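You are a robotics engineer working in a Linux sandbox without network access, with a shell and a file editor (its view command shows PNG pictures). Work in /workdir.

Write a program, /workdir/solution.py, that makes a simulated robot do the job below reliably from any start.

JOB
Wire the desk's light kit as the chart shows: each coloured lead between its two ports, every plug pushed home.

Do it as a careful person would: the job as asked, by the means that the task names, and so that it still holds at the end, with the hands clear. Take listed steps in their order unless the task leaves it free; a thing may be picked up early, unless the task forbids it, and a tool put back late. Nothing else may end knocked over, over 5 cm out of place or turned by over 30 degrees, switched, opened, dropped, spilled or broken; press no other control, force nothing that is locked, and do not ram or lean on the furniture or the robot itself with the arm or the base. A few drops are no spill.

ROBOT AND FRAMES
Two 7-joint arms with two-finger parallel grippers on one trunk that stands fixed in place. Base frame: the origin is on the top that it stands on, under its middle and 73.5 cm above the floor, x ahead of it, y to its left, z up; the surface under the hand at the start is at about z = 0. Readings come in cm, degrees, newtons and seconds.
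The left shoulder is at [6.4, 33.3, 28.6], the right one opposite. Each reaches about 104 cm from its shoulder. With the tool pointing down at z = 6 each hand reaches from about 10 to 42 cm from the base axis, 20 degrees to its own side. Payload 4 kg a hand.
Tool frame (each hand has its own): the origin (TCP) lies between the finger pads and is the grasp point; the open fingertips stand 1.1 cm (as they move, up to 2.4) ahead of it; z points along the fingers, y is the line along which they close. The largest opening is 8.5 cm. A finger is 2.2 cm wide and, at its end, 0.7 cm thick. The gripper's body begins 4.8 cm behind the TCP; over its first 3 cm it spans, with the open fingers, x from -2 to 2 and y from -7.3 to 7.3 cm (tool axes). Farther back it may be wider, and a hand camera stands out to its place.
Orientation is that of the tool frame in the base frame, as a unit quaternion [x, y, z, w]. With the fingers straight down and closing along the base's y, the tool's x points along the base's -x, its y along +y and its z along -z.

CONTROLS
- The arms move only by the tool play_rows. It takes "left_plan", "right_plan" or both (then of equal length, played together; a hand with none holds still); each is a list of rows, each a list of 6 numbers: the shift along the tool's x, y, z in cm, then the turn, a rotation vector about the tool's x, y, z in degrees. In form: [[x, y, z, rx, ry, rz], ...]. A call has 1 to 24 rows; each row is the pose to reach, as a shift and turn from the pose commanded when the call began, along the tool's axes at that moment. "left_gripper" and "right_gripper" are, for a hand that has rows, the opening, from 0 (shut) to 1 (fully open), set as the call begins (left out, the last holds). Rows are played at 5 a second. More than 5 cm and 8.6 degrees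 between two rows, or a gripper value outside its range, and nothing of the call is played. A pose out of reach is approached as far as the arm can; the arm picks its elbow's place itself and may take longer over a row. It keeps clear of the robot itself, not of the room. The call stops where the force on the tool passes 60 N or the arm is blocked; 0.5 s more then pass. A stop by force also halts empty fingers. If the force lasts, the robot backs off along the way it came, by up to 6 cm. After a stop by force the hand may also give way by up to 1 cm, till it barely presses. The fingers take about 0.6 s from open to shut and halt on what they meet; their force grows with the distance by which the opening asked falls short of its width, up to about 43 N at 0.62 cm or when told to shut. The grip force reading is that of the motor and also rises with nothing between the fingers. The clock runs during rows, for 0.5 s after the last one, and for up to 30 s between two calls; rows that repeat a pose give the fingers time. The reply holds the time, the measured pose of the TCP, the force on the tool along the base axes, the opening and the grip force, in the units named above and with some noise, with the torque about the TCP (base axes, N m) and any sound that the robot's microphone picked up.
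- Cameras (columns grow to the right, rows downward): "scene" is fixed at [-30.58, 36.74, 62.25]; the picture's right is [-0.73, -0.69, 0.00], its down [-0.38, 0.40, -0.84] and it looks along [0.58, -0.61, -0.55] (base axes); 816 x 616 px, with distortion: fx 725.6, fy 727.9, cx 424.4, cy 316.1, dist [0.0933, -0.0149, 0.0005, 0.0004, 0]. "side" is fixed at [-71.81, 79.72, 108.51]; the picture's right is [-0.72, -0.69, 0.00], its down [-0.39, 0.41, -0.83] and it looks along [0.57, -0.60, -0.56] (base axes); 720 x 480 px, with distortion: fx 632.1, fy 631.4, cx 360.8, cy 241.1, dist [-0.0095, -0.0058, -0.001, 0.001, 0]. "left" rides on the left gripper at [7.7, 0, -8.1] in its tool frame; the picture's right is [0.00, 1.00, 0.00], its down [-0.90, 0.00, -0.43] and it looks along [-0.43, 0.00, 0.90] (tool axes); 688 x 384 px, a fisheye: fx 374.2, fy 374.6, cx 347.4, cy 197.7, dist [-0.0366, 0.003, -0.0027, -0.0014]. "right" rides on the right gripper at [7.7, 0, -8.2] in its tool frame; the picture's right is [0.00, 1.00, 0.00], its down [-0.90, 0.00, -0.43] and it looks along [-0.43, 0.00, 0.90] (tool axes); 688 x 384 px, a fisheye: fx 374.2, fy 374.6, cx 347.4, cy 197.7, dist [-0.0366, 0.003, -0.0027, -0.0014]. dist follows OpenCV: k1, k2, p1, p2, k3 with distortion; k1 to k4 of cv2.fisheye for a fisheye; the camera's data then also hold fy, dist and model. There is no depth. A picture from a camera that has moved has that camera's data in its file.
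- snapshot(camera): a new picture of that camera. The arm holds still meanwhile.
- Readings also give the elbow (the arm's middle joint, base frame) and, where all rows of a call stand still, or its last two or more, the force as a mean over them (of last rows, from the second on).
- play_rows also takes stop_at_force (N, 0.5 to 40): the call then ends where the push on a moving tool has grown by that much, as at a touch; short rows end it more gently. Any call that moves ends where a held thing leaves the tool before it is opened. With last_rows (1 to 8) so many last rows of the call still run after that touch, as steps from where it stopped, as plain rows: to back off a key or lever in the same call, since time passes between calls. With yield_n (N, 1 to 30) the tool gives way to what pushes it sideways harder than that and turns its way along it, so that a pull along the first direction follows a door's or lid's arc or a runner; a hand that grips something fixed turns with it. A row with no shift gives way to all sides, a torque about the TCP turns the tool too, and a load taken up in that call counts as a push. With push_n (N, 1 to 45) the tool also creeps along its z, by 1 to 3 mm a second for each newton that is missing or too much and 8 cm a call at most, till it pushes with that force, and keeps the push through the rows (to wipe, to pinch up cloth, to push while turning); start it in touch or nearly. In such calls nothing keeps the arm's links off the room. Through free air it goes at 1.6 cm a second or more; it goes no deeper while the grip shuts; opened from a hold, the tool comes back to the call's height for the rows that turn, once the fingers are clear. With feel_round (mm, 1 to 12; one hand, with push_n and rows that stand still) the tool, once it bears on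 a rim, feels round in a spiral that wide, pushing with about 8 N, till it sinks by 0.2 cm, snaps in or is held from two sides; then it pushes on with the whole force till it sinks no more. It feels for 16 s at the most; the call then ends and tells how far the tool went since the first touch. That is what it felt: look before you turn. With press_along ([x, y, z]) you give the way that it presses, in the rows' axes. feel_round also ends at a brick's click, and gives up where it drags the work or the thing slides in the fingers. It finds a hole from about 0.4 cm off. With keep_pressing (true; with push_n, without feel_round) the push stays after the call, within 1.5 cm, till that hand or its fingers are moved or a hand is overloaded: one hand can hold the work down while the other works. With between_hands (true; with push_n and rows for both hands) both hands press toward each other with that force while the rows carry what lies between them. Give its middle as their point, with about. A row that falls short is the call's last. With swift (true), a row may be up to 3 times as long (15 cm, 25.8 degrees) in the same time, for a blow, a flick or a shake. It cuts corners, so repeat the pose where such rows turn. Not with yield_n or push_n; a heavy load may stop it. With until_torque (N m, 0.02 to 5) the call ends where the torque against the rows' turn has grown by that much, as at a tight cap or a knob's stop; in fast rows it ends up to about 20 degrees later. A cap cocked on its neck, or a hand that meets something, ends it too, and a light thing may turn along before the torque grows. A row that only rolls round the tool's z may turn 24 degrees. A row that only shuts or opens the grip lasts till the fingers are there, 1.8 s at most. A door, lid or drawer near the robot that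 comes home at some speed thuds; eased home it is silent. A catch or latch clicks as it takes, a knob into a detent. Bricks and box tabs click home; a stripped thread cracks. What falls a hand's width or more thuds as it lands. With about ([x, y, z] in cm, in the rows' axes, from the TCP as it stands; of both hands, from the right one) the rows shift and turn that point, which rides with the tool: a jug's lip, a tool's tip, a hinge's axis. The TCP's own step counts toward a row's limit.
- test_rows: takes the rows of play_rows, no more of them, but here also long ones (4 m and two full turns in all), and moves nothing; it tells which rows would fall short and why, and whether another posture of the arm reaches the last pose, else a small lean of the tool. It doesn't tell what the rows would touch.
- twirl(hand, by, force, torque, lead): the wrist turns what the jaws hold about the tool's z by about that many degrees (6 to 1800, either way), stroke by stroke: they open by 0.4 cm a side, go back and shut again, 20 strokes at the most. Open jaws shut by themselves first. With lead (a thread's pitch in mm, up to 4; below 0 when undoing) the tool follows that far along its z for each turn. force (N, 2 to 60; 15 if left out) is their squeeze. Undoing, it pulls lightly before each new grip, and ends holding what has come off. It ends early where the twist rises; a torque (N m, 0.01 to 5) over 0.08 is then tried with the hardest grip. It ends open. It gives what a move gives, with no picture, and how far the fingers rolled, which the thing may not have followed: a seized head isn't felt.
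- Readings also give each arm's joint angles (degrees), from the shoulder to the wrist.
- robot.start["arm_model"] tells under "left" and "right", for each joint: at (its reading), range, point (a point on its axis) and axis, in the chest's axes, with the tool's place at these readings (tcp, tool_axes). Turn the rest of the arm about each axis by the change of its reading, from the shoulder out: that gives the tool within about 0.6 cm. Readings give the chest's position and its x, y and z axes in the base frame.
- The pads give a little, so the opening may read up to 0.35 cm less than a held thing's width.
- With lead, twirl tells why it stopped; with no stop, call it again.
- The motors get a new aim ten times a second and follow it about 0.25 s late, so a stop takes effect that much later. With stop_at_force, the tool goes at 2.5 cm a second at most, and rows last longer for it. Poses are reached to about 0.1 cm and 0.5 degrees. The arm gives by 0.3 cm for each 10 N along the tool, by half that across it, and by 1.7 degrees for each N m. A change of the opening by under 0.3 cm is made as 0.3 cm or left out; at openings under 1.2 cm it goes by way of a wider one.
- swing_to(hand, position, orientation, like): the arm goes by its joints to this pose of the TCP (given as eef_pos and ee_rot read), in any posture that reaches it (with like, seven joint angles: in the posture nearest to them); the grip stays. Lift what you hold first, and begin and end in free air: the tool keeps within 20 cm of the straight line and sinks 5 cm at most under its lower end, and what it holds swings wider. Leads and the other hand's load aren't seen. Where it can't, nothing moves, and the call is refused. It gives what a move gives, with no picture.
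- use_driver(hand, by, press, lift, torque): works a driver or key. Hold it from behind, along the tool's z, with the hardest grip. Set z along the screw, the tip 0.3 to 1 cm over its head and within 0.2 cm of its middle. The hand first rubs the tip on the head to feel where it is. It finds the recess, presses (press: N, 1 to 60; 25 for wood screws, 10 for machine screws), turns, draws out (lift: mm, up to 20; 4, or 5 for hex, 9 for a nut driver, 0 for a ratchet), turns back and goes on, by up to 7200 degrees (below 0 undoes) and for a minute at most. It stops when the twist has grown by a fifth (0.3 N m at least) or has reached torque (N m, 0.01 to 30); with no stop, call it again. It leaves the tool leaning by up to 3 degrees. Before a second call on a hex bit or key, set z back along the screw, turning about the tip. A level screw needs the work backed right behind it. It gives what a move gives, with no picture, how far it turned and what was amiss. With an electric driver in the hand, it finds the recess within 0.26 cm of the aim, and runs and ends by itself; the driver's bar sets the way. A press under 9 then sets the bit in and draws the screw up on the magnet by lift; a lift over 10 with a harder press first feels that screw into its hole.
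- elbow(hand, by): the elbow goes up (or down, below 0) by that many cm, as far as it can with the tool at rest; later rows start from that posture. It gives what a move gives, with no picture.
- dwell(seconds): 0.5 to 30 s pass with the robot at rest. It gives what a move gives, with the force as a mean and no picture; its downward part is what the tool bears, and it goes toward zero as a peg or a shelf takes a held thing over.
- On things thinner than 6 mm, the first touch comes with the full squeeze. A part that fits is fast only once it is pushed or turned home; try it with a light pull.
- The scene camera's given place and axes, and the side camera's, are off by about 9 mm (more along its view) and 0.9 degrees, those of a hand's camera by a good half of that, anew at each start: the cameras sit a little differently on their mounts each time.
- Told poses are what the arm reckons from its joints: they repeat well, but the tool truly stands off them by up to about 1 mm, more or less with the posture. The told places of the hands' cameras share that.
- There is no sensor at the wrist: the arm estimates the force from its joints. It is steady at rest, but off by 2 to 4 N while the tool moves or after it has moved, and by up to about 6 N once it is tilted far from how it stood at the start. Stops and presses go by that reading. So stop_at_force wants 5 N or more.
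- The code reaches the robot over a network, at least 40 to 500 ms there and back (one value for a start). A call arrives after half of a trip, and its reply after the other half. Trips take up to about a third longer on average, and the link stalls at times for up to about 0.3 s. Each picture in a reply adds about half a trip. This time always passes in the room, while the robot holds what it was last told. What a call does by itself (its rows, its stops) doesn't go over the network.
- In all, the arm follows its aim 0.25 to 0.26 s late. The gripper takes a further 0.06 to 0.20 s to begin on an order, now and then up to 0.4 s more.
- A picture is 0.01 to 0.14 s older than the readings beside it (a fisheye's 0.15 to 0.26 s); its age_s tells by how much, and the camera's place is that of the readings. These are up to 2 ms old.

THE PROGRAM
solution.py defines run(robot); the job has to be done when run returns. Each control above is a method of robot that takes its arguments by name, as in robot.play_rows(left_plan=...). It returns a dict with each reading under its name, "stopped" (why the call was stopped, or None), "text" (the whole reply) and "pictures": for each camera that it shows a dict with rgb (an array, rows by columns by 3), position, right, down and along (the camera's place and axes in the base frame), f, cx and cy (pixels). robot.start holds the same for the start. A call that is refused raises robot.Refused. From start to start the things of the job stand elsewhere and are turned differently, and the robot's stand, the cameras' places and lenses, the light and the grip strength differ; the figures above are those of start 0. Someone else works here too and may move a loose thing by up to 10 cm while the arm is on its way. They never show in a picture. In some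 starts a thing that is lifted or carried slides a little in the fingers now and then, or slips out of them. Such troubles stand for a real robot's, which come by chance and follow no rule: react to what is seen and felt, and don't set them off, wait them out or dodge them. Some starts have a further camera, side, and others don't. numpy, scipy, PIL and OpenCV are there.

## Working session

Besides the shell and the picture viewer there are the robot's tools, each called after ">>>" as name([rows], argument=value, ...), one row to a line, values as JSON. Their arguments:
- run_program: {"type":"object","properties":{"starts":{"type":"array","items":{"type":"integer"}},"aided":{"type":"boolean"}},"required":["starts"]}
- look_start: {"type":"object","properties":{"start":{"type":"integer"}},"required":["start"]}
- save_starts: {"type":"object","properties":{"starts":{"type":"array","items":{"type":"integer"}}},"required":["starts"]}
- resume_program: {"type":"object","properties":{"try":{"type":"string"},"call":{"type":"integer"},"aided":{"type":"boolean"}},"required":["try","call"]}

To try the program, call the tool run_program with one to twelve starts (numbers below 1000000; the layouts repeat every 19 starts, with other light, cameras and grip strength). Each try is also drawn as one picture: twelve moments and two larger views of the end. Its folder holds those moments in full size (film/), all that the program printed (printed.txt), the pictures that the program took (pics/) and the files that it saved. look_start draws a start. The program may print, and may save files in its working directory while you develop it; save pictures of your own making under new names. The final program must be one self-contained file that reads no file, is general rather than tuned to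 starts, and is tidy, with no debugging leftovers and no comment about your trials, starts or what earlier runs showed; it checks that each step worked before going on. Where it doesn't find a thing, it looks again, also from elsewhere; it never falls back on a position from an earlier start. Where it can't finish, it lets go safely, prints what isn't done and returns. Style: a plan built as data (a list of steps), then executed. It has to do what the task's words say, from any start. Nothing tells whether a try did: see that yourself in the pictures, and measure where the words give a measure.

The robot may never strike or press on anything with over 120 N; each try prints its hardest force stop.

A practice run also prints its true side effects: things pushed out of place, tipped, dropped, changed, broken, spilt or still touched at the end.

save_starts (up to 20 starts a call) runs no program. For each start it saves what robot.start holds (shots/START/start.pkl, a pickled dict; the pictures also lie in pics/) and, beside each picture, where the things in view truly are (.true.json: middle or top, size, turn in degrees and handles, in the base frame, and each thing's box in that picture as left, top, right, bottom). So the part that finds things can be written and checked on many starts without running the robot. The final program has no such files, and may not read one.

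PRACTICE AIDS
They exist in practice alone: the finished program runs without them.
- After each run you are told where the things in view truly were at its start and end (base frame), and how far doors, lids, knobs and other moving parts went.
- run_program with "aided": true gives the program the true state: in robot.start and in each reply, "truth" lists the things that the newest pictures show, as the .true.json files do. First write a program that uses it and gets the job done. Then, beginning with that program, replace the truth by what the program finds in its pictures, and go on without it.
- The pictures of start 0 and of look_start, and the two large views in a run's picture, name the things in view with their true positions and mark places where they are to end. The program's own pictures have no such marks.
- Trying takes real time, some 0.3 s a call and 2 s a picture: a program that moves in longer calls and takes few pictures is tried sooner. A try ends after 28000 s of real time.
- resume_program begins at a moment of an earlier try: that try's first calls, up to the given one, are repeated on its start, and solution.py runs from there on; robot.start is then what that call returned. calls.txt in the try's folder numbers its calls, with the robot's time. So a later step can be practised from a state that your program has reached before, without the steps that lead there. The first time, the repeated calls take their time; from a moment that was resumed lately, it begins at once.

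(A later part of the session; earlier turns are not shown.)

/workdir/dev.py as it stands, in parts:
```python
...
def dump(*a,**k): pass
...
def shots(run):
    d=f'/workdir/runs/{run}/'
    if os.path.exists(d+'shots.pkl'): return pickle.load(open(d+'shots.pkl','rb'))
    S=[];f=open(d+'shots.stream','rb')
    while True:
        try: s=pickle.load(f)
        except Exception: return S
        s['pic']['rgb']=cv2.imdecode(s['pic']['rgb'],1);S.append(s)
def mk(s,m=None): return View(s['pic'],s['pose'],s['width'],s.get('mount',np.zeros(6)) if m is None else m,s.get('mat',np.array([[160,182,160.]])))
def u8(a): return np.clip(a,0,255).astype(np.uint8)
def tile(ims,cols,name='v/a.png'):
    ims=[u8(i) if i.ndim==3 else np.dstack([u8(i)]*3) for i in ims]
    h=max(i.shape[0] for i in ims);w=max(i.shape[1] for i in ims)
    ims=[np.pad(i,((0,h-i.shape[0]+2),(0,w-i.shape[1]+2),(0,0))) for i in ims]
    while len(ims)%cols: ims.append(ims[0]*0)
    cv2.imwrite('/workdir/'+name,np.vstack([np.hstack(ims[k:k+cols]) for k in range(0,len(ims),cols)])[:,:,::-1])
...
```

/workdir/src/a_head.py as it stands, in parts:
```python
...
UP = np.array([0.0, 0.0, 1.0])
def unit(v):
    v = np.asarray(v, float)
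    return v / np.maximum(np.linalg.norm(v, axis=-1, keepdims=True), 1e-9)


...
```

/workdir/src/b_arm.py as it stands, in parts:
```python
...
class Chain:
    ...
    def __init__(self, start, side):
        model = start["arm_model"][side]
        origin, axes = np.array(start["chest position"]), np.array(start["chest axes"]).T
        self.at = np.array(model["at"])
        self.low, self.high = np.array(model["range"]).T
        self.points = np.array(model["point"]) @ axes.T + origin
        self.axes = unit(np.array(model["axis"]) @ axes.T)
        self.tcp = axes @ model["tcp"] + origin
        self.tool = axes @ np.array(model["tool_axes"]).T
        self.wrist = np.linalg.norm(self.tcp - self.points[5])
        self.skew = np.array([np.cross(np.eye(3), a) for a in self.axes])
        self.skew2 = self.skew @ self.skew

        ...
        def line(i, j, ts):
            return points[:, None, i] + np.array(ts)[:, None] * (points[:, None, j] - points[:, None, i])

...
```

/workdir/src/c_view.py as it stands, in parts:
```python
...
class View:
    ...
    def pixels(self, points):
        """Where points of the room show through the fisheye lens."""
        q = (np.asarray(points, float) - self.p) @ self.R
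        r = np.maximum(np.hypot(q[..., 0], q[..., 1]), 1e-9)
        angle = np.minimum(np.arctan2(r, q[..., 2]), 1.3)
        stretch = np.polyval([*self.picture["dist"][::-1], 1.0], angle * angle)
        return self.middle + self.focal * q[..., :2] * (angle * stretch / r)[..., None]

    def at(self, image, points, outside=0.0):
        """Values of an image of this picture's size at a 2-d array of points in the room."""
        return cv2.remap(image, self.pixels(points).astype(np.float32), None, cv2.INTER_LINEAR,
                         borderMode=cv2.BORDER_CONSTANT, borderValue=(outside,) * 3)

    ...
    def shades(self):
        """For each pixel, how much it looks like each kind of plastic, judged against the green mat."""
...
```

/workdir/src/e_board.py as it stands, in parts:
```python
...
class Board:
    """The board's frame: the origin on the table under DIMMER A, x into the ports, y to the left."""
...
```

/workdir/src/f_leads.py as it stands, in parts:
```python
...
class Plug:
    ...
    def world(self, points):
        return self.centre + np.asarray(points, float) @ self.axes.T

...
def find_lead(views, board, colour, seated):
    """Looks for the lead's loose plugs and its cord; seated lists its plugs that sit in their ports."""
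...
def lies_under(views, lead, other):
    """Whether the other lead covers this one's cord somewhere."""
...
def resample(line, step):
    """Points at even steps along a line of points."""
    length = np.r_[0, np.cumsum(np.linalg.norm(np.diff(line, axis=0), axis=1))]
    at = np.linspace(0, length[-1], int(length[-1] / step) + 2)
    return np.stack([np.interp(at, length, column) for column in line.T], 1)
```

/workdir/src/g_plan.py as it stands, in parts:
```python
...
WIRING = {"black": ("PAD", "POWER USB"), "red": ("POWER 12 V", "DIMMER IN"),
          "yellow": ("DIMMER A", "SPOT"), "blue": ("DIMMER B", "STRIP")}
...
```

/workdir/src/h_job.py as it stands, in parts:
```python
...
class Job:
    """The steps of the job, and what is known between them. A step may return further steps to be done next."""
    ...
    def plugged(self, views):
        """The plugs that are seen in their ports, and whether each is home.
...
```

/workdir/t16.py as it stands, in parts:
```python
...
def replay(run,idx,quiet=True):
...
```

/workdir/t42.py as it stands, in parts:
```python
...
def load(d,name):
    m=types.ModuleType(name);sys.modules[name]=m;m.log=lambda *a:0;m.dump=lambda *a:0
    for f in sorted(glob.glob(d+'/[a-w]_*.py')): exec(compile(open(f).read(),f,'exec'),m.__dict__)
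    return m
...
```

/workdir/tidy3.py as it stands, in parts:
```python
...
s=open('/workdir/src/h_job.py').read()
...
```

```bash
cd /workdir; python sm.py 023_start362 | grep -v "^    0" | cut -c1-110; python sm.py 023_start379 | grep -v "^    0" | cut -c1-130;  grep -B2 "SETBACK" runs/023_start379/log.txt | cut -c1-300; cat > t54.py <<'E'
from dev import *
run=sys.argv[1];S=shots(run);ims=[]
ks=[k for k,s in enumerate(S) if s['tag']=='survey'];y=float(sys.argv[2])
G=[]
for k in ks:
    if G and G[-1][-1]==k-1: G[-1].append(k)
    else: G.append([k])
for g in G:
    b=Board(*S[g[0]]['board']);c=b.world([-9,y,0]);k=min(g,key=lambda k:np.linalg.norm(S[k]['pic']['position']-c));v=mk(S[k])
    im=cv2.getRectSubPix(u8(v.rgb),(330,250),tuple(v.pixels(c).astype(float)));cv2.putText(im,str(k),(5,240),0,0.6,(255,0,255),2);ims.append(im)
tile(ims,4)
E
python t54.py 023_start362 12
```

```text
== 023_start362
 bla POWER USB l 18,-19,-64 R o3.1 |t0.43 |p-0.03
 red POWER 12 V r 20,16,68 R o2.8 |t0.44 |p0.01
 bla SHIFT cord 14,2>16,7 r 10,7,139 F~ o1.7 |c 1.110
 bla PAD r 13,11,114 R o3.1 |t0.44 |p-0.07
 blu SHIFT cord 25,-28>15,-20 l 28,-14,77 F o1.7 |c -0.09
 blu DIMMER B l 25,-12,21 R~ o2.3 |t0.24 |p0.03
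 yel SHIFT cord 26,-19>18,-26 l 30,-30,-72 F~ o1.7 |c 1.110
 red DIMMER IN l 14,-3,-112 R~ o2.8 |t0.39 |p-0.06
 yel SPOT l 25,-36,-52 R~ o2.8 |t0.52 |p-0.03
 blu STRIP l 19,-30,-90 R~ o2.8 |t0.54 |p-0.07
 yel DIMMER A l 26,-10,46 R o2.8 |t0.44 |p-0.04
== 023_start379
 blu STRIP r 26,-48,-79 R~ o2.8 |aim -0.03,0.33,0.5 q0.98 |t0.48 |p-0.01
 blu DIMMER B l 28,-23,45 R~ o2.8 |t0.51 |p-0.04
 yel DIMMER A l 22,-20,63 R o2.8 |t0.46 |p-0.03
 yel SHIFT cord 18,-27>20,-15 l 17,-37,-99 F~ o1.7 |c 1.110
 yel SHIFT cord 19,-18>21,-14 l 10,-27,-137 F o1.7 |c 1.110
 yel SPOT l 10,-21,-141 R~ o2.8 |tilt -6.2 q0.97 !!bring the lead is caught, or the arm can't go on
 yel SPOT l 10,-21,-139 R~ o2.8 r-10 |tilt -8.0 q0.97 |t0.68 |p0.33 NOCLICK |p-0.09
 bla SHIFT cord 25,-4>17,-5 l 30,-15,-69 F o1.7 |c 1.110
 bla POWER USB l 25,-14,-49 R o3.1 |tilt 4.3 q0.96 |t0.48 |p-0.01
 red DIMMER IN l 15,-16,-88 R o2.8 |t0.46 |p-0.04
 bla PAD l 24,10,55 R o3.1 |t0.45 |p-0.02
 red POWER 12 V l 17,-0,104 R o2.8 |t0.46 |p-0.02
 step bring left 363
      play left 24 None [ 15.35 -24.07   8.3 ] [ 11.86 -21.62   8.33] F [-0.1, 0.6, -1.3] w 1.36 None  367.0
SETBACK bring the lead is caught, or the arm can't go on
```

View /workdir/v/a.png

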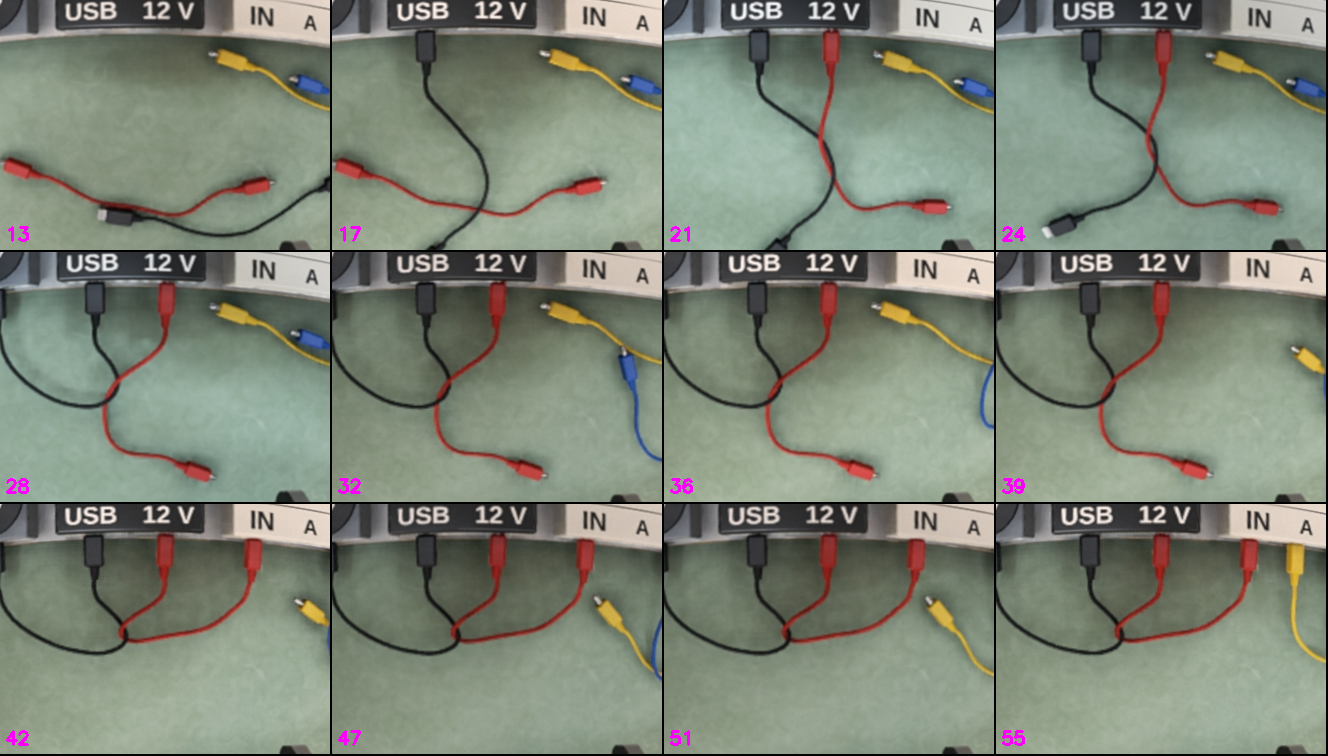

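```bash
cd /workdir; grep -E "^  under|^  rank|^CARRY" runs/023_start362/log.txt | head -20 | cut -c1-130; cat > t55.py <<'E'
from t16 import *
for run,idx in (('023_start362',[16,17]),('021_start343',[16,17]),('022_start1',[16,17])):
    J,V,S=replay(run,idx);print(run,J.under)
    a,b=J.leads['red'],J.leads['black']
    mine, theirs = (resample(np.vstack([x.plugs[0].centre, x.cord, x.plugs[1].centre]), 0.15) for x in (a,b))
    apart = np.linalg.norm(mine[:, None, :2] - theirs[None, :, :2], axis=2);i, j = np.unravel_index(np.argmin(apart), apart.shape)
    print(mine[i],theirs[j],apart[i,j])
    for v in V: print('  red',v.at(v.shades['red'],mine[None,i-6:i+7])[0].round(1),'\n  dark',v.at(v.shades['dark'],theirs[None,j-6:j+7])[0].round(1))
E
python t55.py
```

```text
  under {'black': set(), 'red': set(), 'yellow': {'blue'}, 'blue': set()}
  rank black POWER USB [ 17.65 -18.79   0.6 ] -64 0.94 harm 4.0 way 0.0
  rank black PAD [14.1   5.61  0.6 ] 81 0.91 harm 4.0 way None
  rank red POWER 12 V [19.51 15.75  0.7 ] 68 0.99 harm 4.2 way 0.5
  rank red DIMMER IN [17.34 -8.58  0.7 ] -78 0.98 harm 18.2 way 0.0
  rank yellow DIMMER A [30.09 -5.26  0.7 ] 73 0.93 harm 16.6 way None
  rank yellow SPOT [ 30.39 -29.66   0.7 ] -71 0.92 harm 13.1 way None
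  rank blue STRIP [ 29.07 -38.14   0.7 ] -71 0.99 harm 13.7 way None
  rank blue DIMMER B [ 28.19 -13.69   0.7 ] 77 0.98 harm 6.3 way None
CARRY black POWER USB left [ 17.65 -18.79   0.6 ] -64 grasp [ 17.52 -18.52   2.45] [ 0.  0. -1.] REV goal [30.75  7.22  5.55] None
  under {'black': {'red'}, 'red': set(), 'yellow': {'blue'}, 'blue': set()}
  rank black PAD [8.81 8.28 0.6 ] 136 0.92 harm 13.2 way None
  rank red POWER 12 V [19.51 15.75  0.7 ] 68 0.99 harm 4.2 way 0.5
  rank red DIMMER IN [17.34 -8.56  0.7 ] -79 0.98 harm 18.2 way 0.0
  rank yellow DIMMER A [30.09 -5.27  0.7 ] 73 0.95 harm 16.1 way None
  rank yellow SPOT [ 30.39 -29.67   0.7 ] -71 0.94 harm 12.5 way None
  rank blue STRIP [ 29.09 -38.19   0.7 ] -71 0.99 harm 13.7 way None
  rank blue DIMMER B [ 28.19 -13.68   0.7 ] 77 0.98 harm 6.3 way None
CARRY red POWER 12 V right [19.51 15.75  0.7 ] 68 grasp [19.4  15.48  2.47] [ 0.  0. -1.] REV goal [30.61  1.22  5.47] None 0.6 2.
  under {'black': {'red'}, 'red': set(), 'yellow': {'blue'}, 'blue': set()}
023_start362 {'black': {'red'}, 'red': set(), 'yellow': {'blue'}, 'blue': set()}
[14.6   2.69  0.22] [14.6   2.7   0.22] 0.016056828329760055
  red [0. 0. 0. 0. 0. 0. 0. 0. 0. 0. 0. 0. 0.] 
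  dark [0. 0. 0. 0. 0. 0. 0. 0. 0. 0. 0. 0. 0.]
  red [1.  1.  1.  1.  1.  0.7 0.6 1.  1.  1.  1.  1.  1. ] 
  dark [1.  1.  1.  1.  0.5 0.1 0.  0.  0.3 0.9 1.  1.  1. ]
021_start343 {'black': {'red'}, 'red': set(), 'yellow': {'blue'}, 'blue': set()}
[14.65  3.47  0.22] [14.6   3.53  0.22] 0.07510627518200408
  red [0. 0. 0. 0. 0. 0. 0. 0. 0. 0. 0. 0. 0.] 
  dark [0. 0. 0. 0. 0. 0. 0. 0. 0. 0. 0. 0. 0.]
  red [1.  1.  1.  1.  0.9 0.5 0.4 0.7 0.9 1.  1.  1.  1. ] 
  dark [1.  1.  1.  1.  0.8 0.4 0.3 0.4 0.5 0.9 1.  1.  1. ]
022_start1 {'black': {'red'}, 'red': set(), 'yellow': {'blue'}, 'blue': set()}
[14.75  3.72  0.22] [14.8   3.69  0.22] 0.05903133623054513
  red [0. 0. 0. 0. 0. 0. 0. 0. 0. 0. 0. 0. 0.] 
  dark [0. 0. 0. 0. 0. 0. 0. 0. 0. 0. 0. 0. 0.]
  red [1.  1.  1.  1.  0.7 0.6 1.  1.  1.  1.  1.  1.  1. ] 
  dark [1.  1.  1.  0.6 0.1 0.  0.  0.1 0.7 1.  1.  1.  1. ]
```

```bash
cd /workdir; cat > t56.py <<'E'
from dev import *
import dev,re,itertools
dev.log=lambda *a:0
class Rb: start=pickle.load(open('shots/0/start.pkl','rb'))
J=Job(Rb);out=[]
for d in [d for d in sorted(glob.glob('runs/0[12]*')) if d[5:8] in('019','020','021','023')][int(sys.argv[1])::2]:
    run=d[5:];S=shots(run);G=[]
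    for k,s in enumerate(S):
        if s['tag']=='survey':
            if G and G[-1][-1]==k-1: G[-1].append(k)
            else: G.append([k])
    for idx in G[:9]:
        V=[mk(S[k]) for k in idx];J.hand.board=b=Board(*S[idx[-1]]['board']);J.clicks=Counter()
        seated=J.plugged(V);L={c:find_lead(V,b,c,[p for p in seated if p.colour==c]) for c in WIRING}
        for a,c in itertools.combinations([c for c in L if L[c].plugs],2):
            mine, theirs = (resample(np.vstack([x.plugs[0].centre, x.cord, x.plugs[1].centre]), 0.15) for x in (L[a],L[c]))
            apart = np.linalg.norm(mine[:, None, :2] - theirs[None, :, :2], axis=2);i, j = np.unravel_index(np.argmin(apart), apart.shape)
            if apart[i,j]<=0.25: out.append(dict(run=run,idx=idx,a=a,b=c,mine=mine,theirs=theirs,i=i,j=j,old=lies_under(V,L[a],L[c]),
                leads=[(x.colour,[(p.centre,p.axes) for p in x.plugs],x.cord) for x in (L[a],L[c])]))
pickle.dump(out,open(f'cross_{sys.argv[1]}.pkl','wb'));print(len(out))
E
export OMP_NUM_THREADS=1 OPENBLAS_NUM_THREADS=1; timeout 570 python t56.py 0 & timeout 570 python t56.py 1; wait
```

```text
(no output)
```

```bash
cd /workdir; ls cross_* 2>&1; sed -i 's/for idx in G\[:9\]:/for idx in G[:9]:\n        if len(idx)>2: continue/; s/^pickle.dump(out,open(f.cross_{sys.argv\[1\]}.pkl.,.wb.));print(len(out))/    pickle.dump(out,open(f"cross_{sys.argv[1]}.pkl","wb"));print(run,len(out),flush=True)/' t56.py; export OMP_NUM_THREADS=1 OPENBLAS_NUM_THREADS=1; python t56.py 0 > v/c0.txt 2>&1 & python t56.py 1 > v/c1.txt 2>&1; wait; tail -n1 v/c0.txt v/c1.txt
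```

```text
ls: cannot access 'cross_*': No such file or directory
Still running in the background as job /tmp/bash_jobs.1000/961fd393188e (pid 9930).
```

```bash
cd /workdir; cat v/c0.txt v/c1.txt | tail -1; cat > t57.py <<'E'
from dev import *
C=pickle.load(open('cross_0.pkl','rb'))+pickle.load(open('cross_1.pkl','rb'))
seen=set();out=[];cur=None
for c in C:
    m,t=c['mine'][c['i']],c['theirs'][c['j']]
    key=(c['run'],c['a'],c['b'],*np.round(m[:2]/1.5))
    if key in seen or abs(m[2]-t[2])>1: continue
    seen.add(key)
    if cur!=c['run']: cur=c['run'];S=shots(cur)
    c['S']=[S[k] for k in c['idx']];out.append(c)
pickle.dump(out,open('cross.pkl','wb'));print(len(C),len(out))
E
python t57.py; cat > t58.py <<'E'
from dev import *
C=pickle.load(open('cross.pkl','rb'))
def gap(views,line,k,w):
    stretch=line[max(k-14,0):k+15];across=unit(np.cross(np.gradient(stretch,axis=0),UP))
    points=stretch+np.multiply.outer([-0.12,-0.06,0,0.06,0.12],across);near=abs(np.arange(len(stretch))-min(k,14))<=5
    total=0
    for view in views:
        colours=cv2.cvtColor(view.at(view.rgb,points),cv2.COLOR_RGB2YCrCb)*[1,w,w]
        miss=np.linalg.norm(colours-np.median(colours[2],0),axis=2).min(0)
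        total+=miss[near].max()*(view.at(view.open_sight,points).min()>0.99)*(35/np.linalg.norm(line[k]-view.p))**4
    return total
ims=[];n=0;w=float(sys.argv[1])
for q,c in enumerate(C):
    V=[mk(s) for s in c['S']];a,b=gap(V,c['mine'],c['i'],w),gap(V,c['theirs'],c['j'],w)
    if (a>b)!=c['old'] or max(a,b)<1.25*min(a,b):
        p=c['mine'][c['i']];v=min(V,key=lambda v:np.linalg.norm(v.p-p))
        im=cv2.resize(cv2.getRectSubPix(u8(v.rgb),(40,40),tuple(v.pixels(p).astype(float))),(170,170),interpolation=cv2.INTER_CUBIC)
        top=lambda u:(c['b'] if u else c['a'])[:3]
        cv2.putText(im,f"{q} old {top(c['old'])}",(2,13),0,0.5,(255,255,255),1,cv2.LINE_AA);cv2.putText(im,f"new {top(a>b)} {max(a,b)/(min(a,b)+.01):.1f}",(2,165),0,0.5,(255,255,255),1,cv2.LINE_AA);ims.append(im)
    n+=(a>b)!=c['old']
print(len(C),'differ',n,'shown',len(ims));tile(ims[:64],8)
E
python t58.py 0.3
```

```text
023_start379 140
334 139
139 differ 22 shown 26
```

View /workdir/v/a.png

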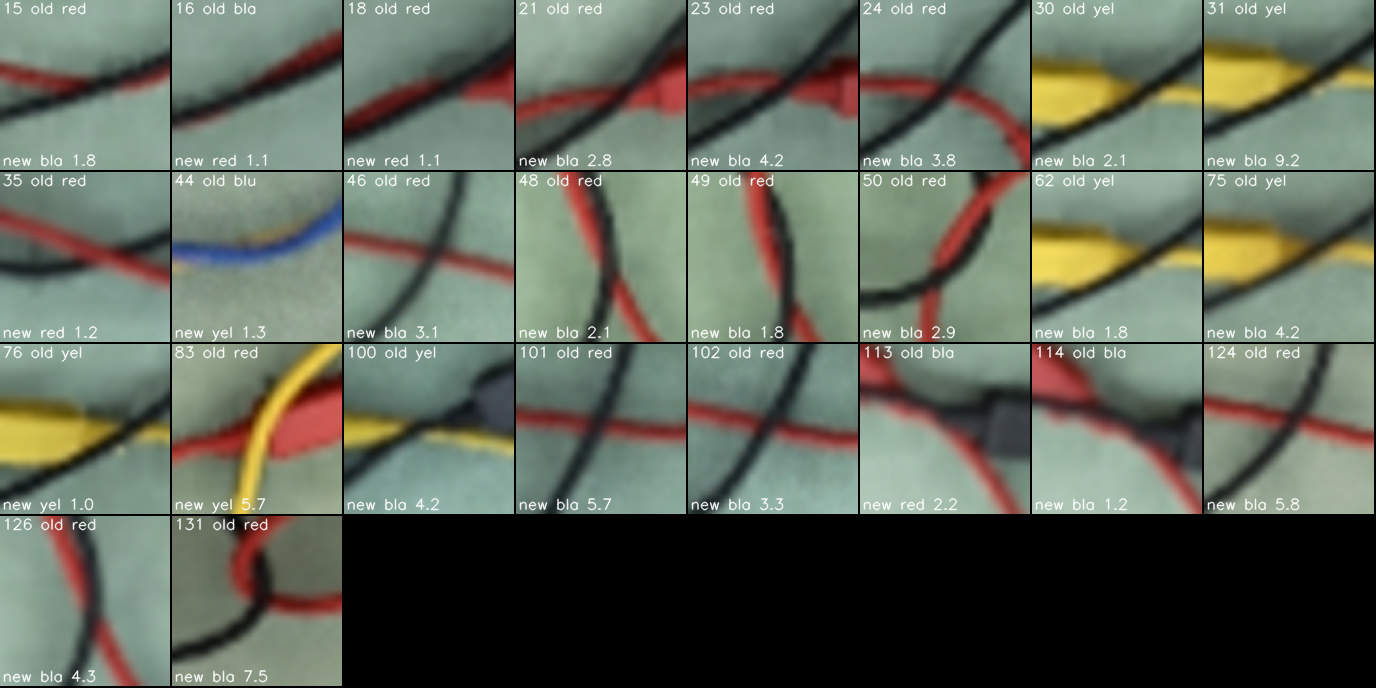

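```bash
cd /workdir; python - <<'E'
s=open('t58.py').read()
a=s.index('def gap');b=s.index('ims=[]')
s=s[:a]+'''def gap(views,line,k,w):
    across=unit(np.cross(np.gradient(line,axis=0),UP));o=float(sys.argv[2])
    points=line+np.multiply.outer(np.linspace(-o,o,5),across);near=slice(max(k-5,0),k+6)
    total=0
    for view in views:
        colours=cv2.cvtColor(view.at(view.rgb,points),cv2.COLOR_RGB2YCrCb)*[1,w,w];ok=view.at(view.open_sight,points)[2]>0.99
        if ok[near].all():
            miss=np.linalg.norm(colours[:,near]-np.median(colours[2,ok],0),axis=2).min(0)
            total+=miss.max()*(35/np.linalg.norm(line[k]-view.p))**4
    return total
'''+s[b:]
open('t58.py','w').write(s)
E
python t58.py 0.3 0.15
```

```text
139 differ 20 shown 22
```

View /workdir/v/a.png

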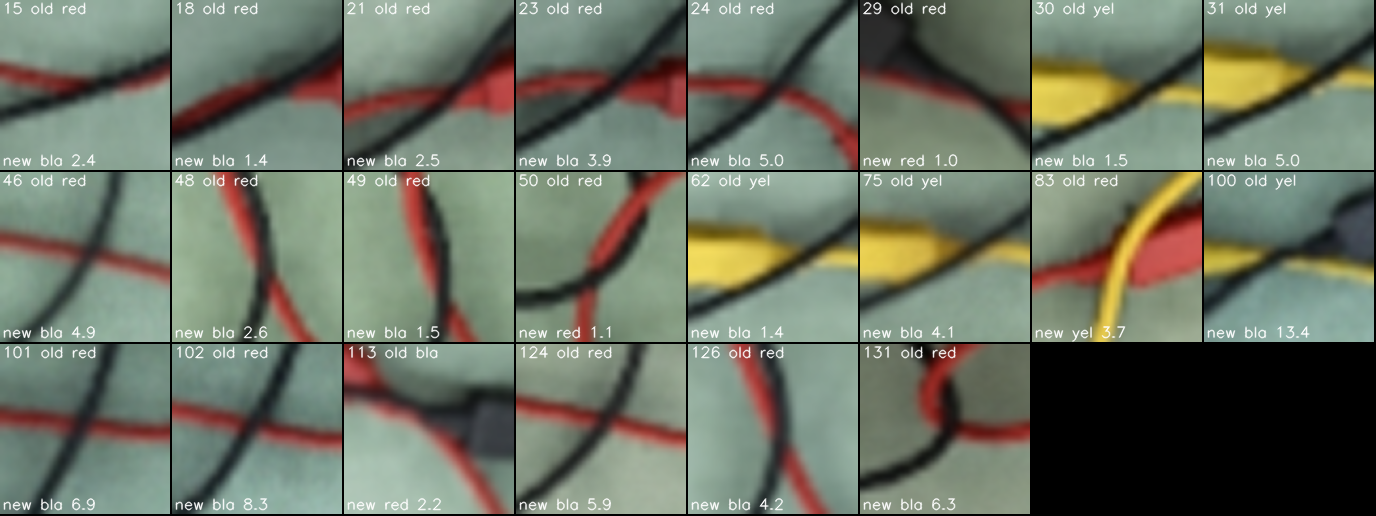

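```bash
cd /workdir && ls && wc -l src/*.py && cat src/f_leads.py
```

```text
ba0.py
build.py
camlib.py
cross.pkl
cross_0.pkl
cross_1.pkl
dev.py
empty_0.pkl
empty_1.pkl
faults.py
faults2.py
kin.py
lay.py
laydraw.py
lg.sh
log.txt
mo.py
mont.py
mv.py
old
partners.pkl
patchlib.py
pics
pr.py
probe_tail.py
runs
seated.pkl
seated_0.pkl
seated_1.pkl
seated_r.pkl
sh.py
shifts.pkl
shots
shuffle.py
sm.py
solution.py
src
start0
sv.py
t1.py
t10.py
t11.py
t12.py
t13.py
t14.py
t15.py
t16.py
t17.py
t18.py
t19.py
t2.py
t20.py
t21.py
t22.py
t23.py
t24.py
t25.py
t26.py
t27.py
t28.py
t29.py
t3.py
t30.py
t31.py
t32.py
t33.py
t34.py
t35.py
t36.py
t37.py
t38.py
t39.py
t4.py
t40.py
t41.py
t42.py
t43.py
t44.py
t45.py
t46.py
t47.py
t48.py
t49.py
t5.py
t50.py
t51.py
t52.py
t53.py
t54.py
t55.py
t56.py
t57.py
t58.py
t6.py
t7.py
t8.py
t9.py
tidy1.py
tidy2.py
tidy3.py
unused.py
v
   37 src/a_head.py
  242 src/b_arm.py
  110 src/c_view.py
  115 src/e_board.py
  310 src/f_leads.py
  506 src/g_plan.py
  302 src/h_job.py
   22 src/y_dev.py
 1644 total


# ---------------------------------------------------------------- plugs and cords

CORD_LENGTH = 21
SEATED = 1.48  # from a port's face to the middle of a plug that is home
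TIP = 2.4  # from a plug's middle to the end of its metal tip, and to the end of its boot


def half_body(colour):
    """Half the length, width and height of a plug's body; the black lead has flat USB plugs."""
    return np.array([1.3, 0.85, 0.6] if colour == "black" else [1.4, 0.7, 0.7])


@cache
def plug_parts(colour):
    """Corner points of a plug's body, boot and metal tip, and of the room in which its cord may leave."""
    def ring(x, radius):
        return [[x, radius * np.cos(a), radius * np.sin(a)] for a in np.arange(12) * np.pi / 6]

    if colour == "black":
        low, high, tip = [-1.33, -0.8, -0.6], [1.28, 0.8, 0.6], corners([1.2, -0.6, -0.22], [2.27, 0.6, 0.22])
    else:
        low, high, tip = [-1.37, -0.7, -0.68], [1.46, 0.7, 0.68], np.array(ring(1.46, 0.27) + ring(TIP, 0.27))
    core = corners(np.add(low, 0.28), np.subtract(high, 0.28))
    rounding = unit(np.indices((3, 3, 3)).reshape(3, -1).T - 1)
    return ((core[:, None] + 0.28 * rounding).reshape(-1, 3), np.array(ring(-1.35, 0.46) + ring(-TIP, 0.27)),
            tip, np.array(ring(-2.3, 0.5) + ring(-4.0, 1.2)))


@dataclass(eq=False)
class Plug:
    """A plug's middle and axes (x towards its tip), the port that it sits in, if any, and whether it is home there."""
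    colour: str
    centre: np.ndarray
    axes: np.ndarray
    port: str = None
    quality: float = 1.0
    home: bool = False

    @property
    def yaw(self):
        return bearing_of(self.axes[:, 0])

    def world(self, points):
        return self.centre + np.asarray(points, float) @ self.axes.T

    def moved(self, change):
        """The plug shifted along and turned about (degrees) its own axes."""
        return replace(self, centre=self.world(change[:3]),
                       axes=self.axes @ Rot.from_rotvec(change[3:], degrees=True).as_matrix())


def lying_plug(colour, point, yaw):
    return Plug(colour, np.array([point[0], point[1], half_body(colour)[2]]), turn(yaw))


def seated_plug(board, colour, port):
    return Plug(colour, board.port(port) - SEATED * board.axes[:, 0], board.axes, port)


@dataclass
class Lead:
    """A lead's two plugs (none if not found), its cord's points from the first one on, and how plainly each shows."""
    colour: str
    plugs: list = field(default_factory=list)
    cord: np.ndarray = field(default_factory=lambda: np.zeros((0, 3)))
    plain: np.ndarray = None


def edge_shade(colour):
    """The shade in which cords and edges show best: thin or blurred black is dark rather than grey."""
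    return "dark" if colour == "black" else colour


def evidence(view, board, shade, points):
    """How much the points look like the shade, and how much that counts: not where other things cover them."""
    layers = np.dstack([view.shades[shade], view.shades["coloured"], view.open_sight])
    seen, coloured, open_sight = np.moveaxis(view.at(layers, points), 2, 0)
    weight = open_sight * np.clip(1 - coloured + seen, 0, 1)
    eye, ray = board.local(view.p), (points - view.p) @ board.axes
    for height, edge in ((0, -0.7), (1.8, -0.7), (6.1, -0.1)):
        crossing = eye + ray * (height - eye[2]) / np.minimum(ray[..., 2:], -1e-3)
        weight *= (crossing[..., 0] < edge) | (abs(crossing[..., 1] - 3) > 30)
    return seen, weight


class Patch:
    """A view's surroundings of a plug, on a plane that is square to the line of sight."""
    CELL, CELLS, FINER = 0.06, 132, 3

    def __init__(self, view, board, plug, shade):
        self.eye, self.range = view.p, np.linalg.norm(plug.centre - view.p)
        along = unit(plug.centre - view.p)
        right = unit(np.cross(view.R[:, 1], along))
        self.axes = np.array([right, np.cross(along, right), along]).T
        ticks = (np.arange(self.CELLS) - (self.CELLS - 1) / 2) * self.CELL
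        points = grid(plug.centre, self.axes[:, 1], ticks, right, ticks)
        self.seen, self.weight = evidence(view, board, shade, points)
        self.dark = view.at(view.shades["dark"], points)

    def draw(self, plug, parts):
        """What some of the plug's parts cover, numbered as in plug_parts."""
        size = self.CELLS * self.FINER
        image = np.zeros((size, size), np.float32)
        for part in parts:
            q = (plug.world(plug_parts(plug.colour)[part]) - self.eye) @ self.axes
            fill(image, q[:, :2] / q[:, 2:] * self.range * self.FINER / self.CELL + (size - 1) / 2, 1.0)
        image = cv2.resize(image, (self.CELLS,) * 2, interpolation=cv2.INTER_AREA)
        return cv2.GaussianBlur(image, (0, 0), 0.7 + self.range / 60)

    def outline(self, plug):
        """Where the plug's colour should show: a USB tip looks black too, a pin hides what is behind it."""
        if plug.colour == "black":
            return self.draw(plug, (0, 1, 2))
        pin_shows = (self.eye - plug.centre) @ plug.axes[:, 0] > 1.5
        return self.draw(plug, (0, 1)) * (1 - self.draw(plug, (2,)) if pin_shows else 1)

    def focus(self, plug):
        """The weights, narrowed to the plug and a rim round it."""
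        return self.weight * cv2.dilate(self.outline(plug), np.ones((19, 19))) * (1 - self.draw(plug, (3,)))


def fit_plug(views, board, plug, freedom, rounds=8, shade=None):
    """Moves the plug till its outline fits the views; freedom is the likely error of each of its six coordinates."""
    patches = [Patch(view, board, plug, shade or plug.colour) for view in views]
    patches = [patch for patch in patches if patch.focus(plug).sum() > 200]
    if not patches:
        return replace(plug, quality=0.0)
    free, change = np.flatnonzero(freedom), np.zeros(6)
    steps, stiffness = np.diag([0.06, 0.06, 0.08, 3, 3, 3])[free], np.diag(4.0 / np.array(freedom)[free] ** 2)
    for _ in range(rounds):
        normal, pull = stiffness.copy(), -stiffness @ change[free]
        for patch in patches:
            weight = patch.focus(plug.moved(change)).ravel() * min(1.0, (20 / patch.range) ** 2)
            miss = (patch.seen - patch.outline(plug.moved(change))).ravel()
            ahead, behind = (np.array([patch.outline(plug.moved(change + sign * step)).ravel() for step in steps])
                             for sign in (1, -1))
            slopes = (ahead - behind) / (2 * steps.sum(1))[:, None]
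            normal += slopes * weight @ slopes.T
            pull += slopes * weight @ miss
        step = np.linalg.solve(normal, pull)
        change[free] += 1.5 * step
        if np.all(abs(step) < 0.15 * steps.sum(1)):
            break
    plug = plug.moved(change)
    return replace(plug, quality=fit_quality(patches, plug))


def fit_quality(patches, plug):
    """How well the plug's outline agrees with the pictures, up to 1; less where it is mostly hidden."""
    wrong = area = dark = body = shown = 0.0
    for patch in patches:
        weight, outline = patch.focus(plug), patch.outline(plug)
        wrong, area = wrong + (weight * (patch.seen - outline) ** 2).sum(), area + (weight * outline).sum()
        weight = weight * patch.draw(plug, (0,))
        dark, body = dark + (weight * patch.dark).sum(), body + weight.sum()
        shown = max(shown, (patch.weight * outline).sum() / (outline.sum() + 1))
    quality = (1 - wrong / (area + 1)) * min(1.0, 0.4 + shown)
    return quality * (min(1.0, 4 * dark / (body + 1)) if plug.colour == "black" else 1)


def standing_out(views, board, colour, port):
    """The plug that fits the views best at a port, and how far it is from home. Blur makes yellow look longer."""
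    home, sliding = seated_plug(board, colour, port), [0.5, 0.05, 0, 0, 0, 1]
    plug, edges = (fit_plug(views, board, home, sliding, shade=shade) for shade in (colour, edge_shade(colour)))
    short = (home.centre - edges.centre) @ board.axes[:, 0] - 0.08 * (colour == "yellow")
    return replace(plug, centre=edges.centre), short


def tilted(views, board, plug):
    """The loose plug with one end raised, if the views agree that it lies so, as when its cord rests on another."""
    fit = fit_plug(views, board, plug, [0.4, 0.4, 0.5, 0, 15, 8], 14)
    pitch = np.degrees(np.arcsin(fit.axes[2, 0]))
    log('    tilt', round(pitch, 1), fit.centre - plug.centre, round(fit.quality, 2))
    if abs(pitch) < 5 or fit.quality < 0.8:
        return plug
    pitch -= np.sign(pitch) * max(0.0, 5 - (abs(pitch) - 5) / 3)
    return replace(plug, centre=plug.centre + UP * 1.1 * abs(np.sin(np.radians(pitch))), axes=turn(plug.yaw, pitch))


@cache
def plug_template(colour, yaw, cell):
    """Weights that add up what a plug covers, seen from above, and take off a rim round it."""
    ticks = np.arange(-round(3.3 / cell), round(3.3 / cell) + 1) * cell
    x, y, _ = (grid(np.zeros(3), [1, 0, 0], ticks, [0, 1, 0], ticks) @ turn(yaw)).transpose(2, 0, 1)
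    outside = np.minimum(np.maximum(abs(x) - 1.3, abs(y) - half_body(colour)[1]),
                         np.maximum(abs(x + 1.8) - 0.6, abs(y) - 0.33))
    if colour == "black":
        outside = np.minimum(outside, np.maximum(abs(x - 1.8) - 0.6, abs(y) - 0.6))
    inside, rim = outside < -0.03, (outside > 0.35) & (outside < 0.8) & (x > -TIP)
    return (inside / inside.sum() - rim / rim.sum()).astype(np.float32) / 2


def spot_plugs(views, board, colour, low, high, count):
    """Likely places of loose plugs between two corners of the table, the likeliest first."""
    cell, yaws = 0.15, range(-180, 180, 15)
    points = grid(0.8 * UP, [1, 0, 0], np.arange(low[0], high[0], cell), [0, 1, 0], np.arange(low[1], high[1], cell))
    seen, weight = np.array([evidence(view, board, colour, points) for view in views]).transpose(1, 0, 2, 3)
    weight *= np.array([(np.linalg.norm(points - view.p, axis=2) / 40) ** -3 for view in views]) * 10
    signed = ((2 * seen - 1) * weight).sum(0) / (weight.sum(0) + 0.2)
    scores = np.array([cv2.filter2D(signed, -1, plug_template(colour, yaw, cell)) for yaw in yaws])
    found = []
    while len(found) < count and scores.max() > 0.45:
        k, i, j = np.unravel_index(np.argmax(scores), scores.shape)
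        found.append(replace(lying_plug(colour, points[i, j], yaws[k]), quality=scores[k, i, j]))
        blank = np.arange(k - 7, k + 8) % len(yaws) if colour == "black" else slice(None)
        scores[blank, max(i - 13, 0):i + 14, max(j - 13, 0):j + 14] = 0
    return found


def follow_cord(views, board, plug, far_plug, bends, rises):
    """Follows the cord from the plug's boot in steps of 1 cm. Gives its points, how plainly each shows, and a mark."""
    shade = edge_shade(plug.colour)
    bends, rises = [a.ravel() for a in np.meshgrid(np.radians(np.union1d(bends, np.negative(bends))),
                                                   np.union1d(rises, np.negative(rises)))]
    paths, heading = plug.world([np.outer(np.linspace(TIP, -TIP, 7), [1, 0, 0])]), np.radians([plug.yaw + 180])
    gain, plain = np.zeros(1), np.ones((1, 1))
    for left in range(CORD_LENGTH - 1, -1, -1):
        parent = np.repeat(np.arange(len(paths)), len(bends))
        bend, rise = np.tile(bends, len(paths)), np.tile(rises, len(paths))
        heading, start = heading[parent] + bend, paths[parent, -1]
        end = start + unit(np.c_[np.cos(heading), np.sin(heading), rise])
        end[:, 2] = np.maximum(end[:, 2], 0.22)
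        probes = np.stack([(start + end) / 2, end], 1)
        seen, weight = np.array([evidence(view, board, shade, probes) for view in views]).transpose(1, 0, 2, 3)
        look = (((seen * weight).sum(0) + 0.1) / (weight.sum(0) + 0.2)).mean(1)
        look *= np.linalg.norm(paths[parent, :-1, :2] - end[:, None, :2], axis=2).min(1) > 0.85
        gain = gain[parent] + look - np.minimum(1.2 * bend ** 2, 0.6 * abs(bend)) \
            - 0.3 * abs(rise) * (end[:, 2] > 0.22) - 0.02 * end[:, 2]
        rank = gain.copy()
        if far_plug is not None:
            rank -= 1.5 * np.maximum(0, np.linalg.norm(end - far_plug.world([-TIP, 0, 0]), axis=1) - left - 0.7)
        order = np.argsort(-rank)[:3000]
        _, first = np.unique(np.round(np.c_[end * 4, heading * 5][order]) @ [1e9, 1e6, 1e3, 1], return_index=True)
        keep = order[np.sort(first)[:150]]
        paths = np.concatenate([paths[parent[keep]], end[keep, None]], 1)
        heading, gain, plain = heading[keep], gain[keep], np.c_[plain[parent[keep]], look[keep]]
    return paths[0, -CORD_LENGTH - 1:], plain[0], gain[0] / CORD_LENGTH


def trace_cord(views, board, plug, far_plug=None):
    """Follows the cord as a smooth curve or, if it gets lost that way, with kinks and also from its other end."""
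    points, plain, mark = follow_cord(views, board, plug, far_plug, (0, 8, 16, 24), (0, 0.2, 0.4))
    traces, kinks = [(points, plain, mark + 0.03)], ((0, 8, 18, 32, 50, 75, 105), (0, 0.35, 0.9))
    if (plain < 0.65).sum() > 2:
        traces.append(follow_cord(views, board, plug, far_plug, *kinks))
        if far_plug is not None:
            points, plain, mark = follow_cord(views, board, far_plug, plug, *kinks)
            if np.linalg.norm(points[-1] - plug.world([-TIP, 0, 0])) < 1.5:
                traces.append((points[::-1], plain[::-1], mark))
    return max(traces, key=lambda trace: trace[2])


def cord_offset(view, board, colour, point, across):
    """How far the cord lies to the side of a point. None if it is not close by."""
    offsets = np.arange(-1.2, 1.21, 0.05)
    points = grid(point, across, offsets, unit(np.cross(across, UP)), np.linspace(-0.8, 0.8, 9))
    seen, weight = evidence(view, board, edge_shade(colour), points)
    profile = ndimage.gaussian_filter1d((seen * weight).sum(1) / (weight.sum(1) + 1), 3)
    k = np.argmax(profile - 0.15 * abs(offsets))
    return offsets[k] if profile[k] > 0.35 and abs(offsets[k]) < 0.9 else None


def find_lead(views, board, colour, seated):
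    """Looks for the lead's loose plugs and its cord; seated lists its plugs that sit in their ports."""
    rated = []
    if len(seated) < 2:
        for guess in spot_plugs(views, board, colour, (-1, board.y - 48), (board.x + 3, board.y + 50), 8):
            if all(np.linalg.norm((guess.centre - plug.centre)[:2]) > 1.0 for plug in seated):
                plug = fit_plug(views, board, guess, [1, 1, 0, 0, 0, 20], 5)
                mark = trace_cord(views, board, plug)[2] if plug.quality > 0.72 else 0
                log('   cand', colour, plug.centre, round(plug.yaw), np.array([guess.quality, plug.quality, mark]))
                if mark > 0.48:
                    rated.append((plug.quality + mark / 2, plug))
    plugs = seated + [plug for rating, plug in sorted(rated, key=lambda pair: -pair[0]) if rating > 1.155]
    if not plugs:
        return Lead(colour)
    for second in plugs[1:]:
        if 1.3 < np.linalg.norm(second.centre - plugs[0].centre) < CORD_LENGTH + 2 * TIP + 2:
            cord, plain, mark = trace_cord(views, board, plugs[0], second)
            if second.port or (mark > 0.53 and np.linalg.norm(cord[-1] - second.world([-TIP, 0, 0])) < 3):
                return Lead(colour, [plugs[0], second], cord, plain)
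    # The second plug does not stand out by itself, so it is sought where the cord ends.
    cord, plain, _ = trace_cord(views, board, plugs[0])
    heading = unit((cord[-1] - cord[-3]) * [1, 1, 0])
    guess = lying_plug(colour, cord[-1] + (TIP + 0.5) * heading, bearing_of(heading))
    return Lead(colour, [plugs[0], fit_plug(views, board, guess, [0.7, 0.4, 0, 0, 0, 10])], cord, plain)


def lies_under(views, lead, other):
    """Whether the other lead covers this one's cord somewhere."""
    mine, theirs = (resample(np.vstack([x.plugs[0].centre, x.cord, x.plugs[1].centre]), 0.15) for x in (lead, other))
    apart = np.linalg.norm(mine[:, None, :2] - theirs[None, :, :2], axis=2)
    i, j = np.unravel_index(np.argmin(apart), apart.shape)
    if apart[i, j] > 0.25 or abs(mine[i, 2] - theirs[j, 2]) > 1:
        return apart[i, j] <= 0.25 and mine[i, 2] < theirs[j, 2]

    def gap(colour, line, k):
        stretch = line[None, max(k - 6, 0):k + 7]
        return sum((1 - view.at(view.shades[edge_shade(colour)], stretch)).mean() for view in views)

    return gap(lead.colour, mine, i) > gap(other.colour, theirs, j)


def resample(line, step):
    """Points at even steps along a line of points."""
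    length = np.r_[0, np.cumsum(np.linalg.norm(np.diff(line, axis=0), axis=1))]
    at = np.linspace(0, length[-1], int(length[-1] / step) + 2)
    return np.stack([np.interp(at, length, column) for column in line.T], 1)
```

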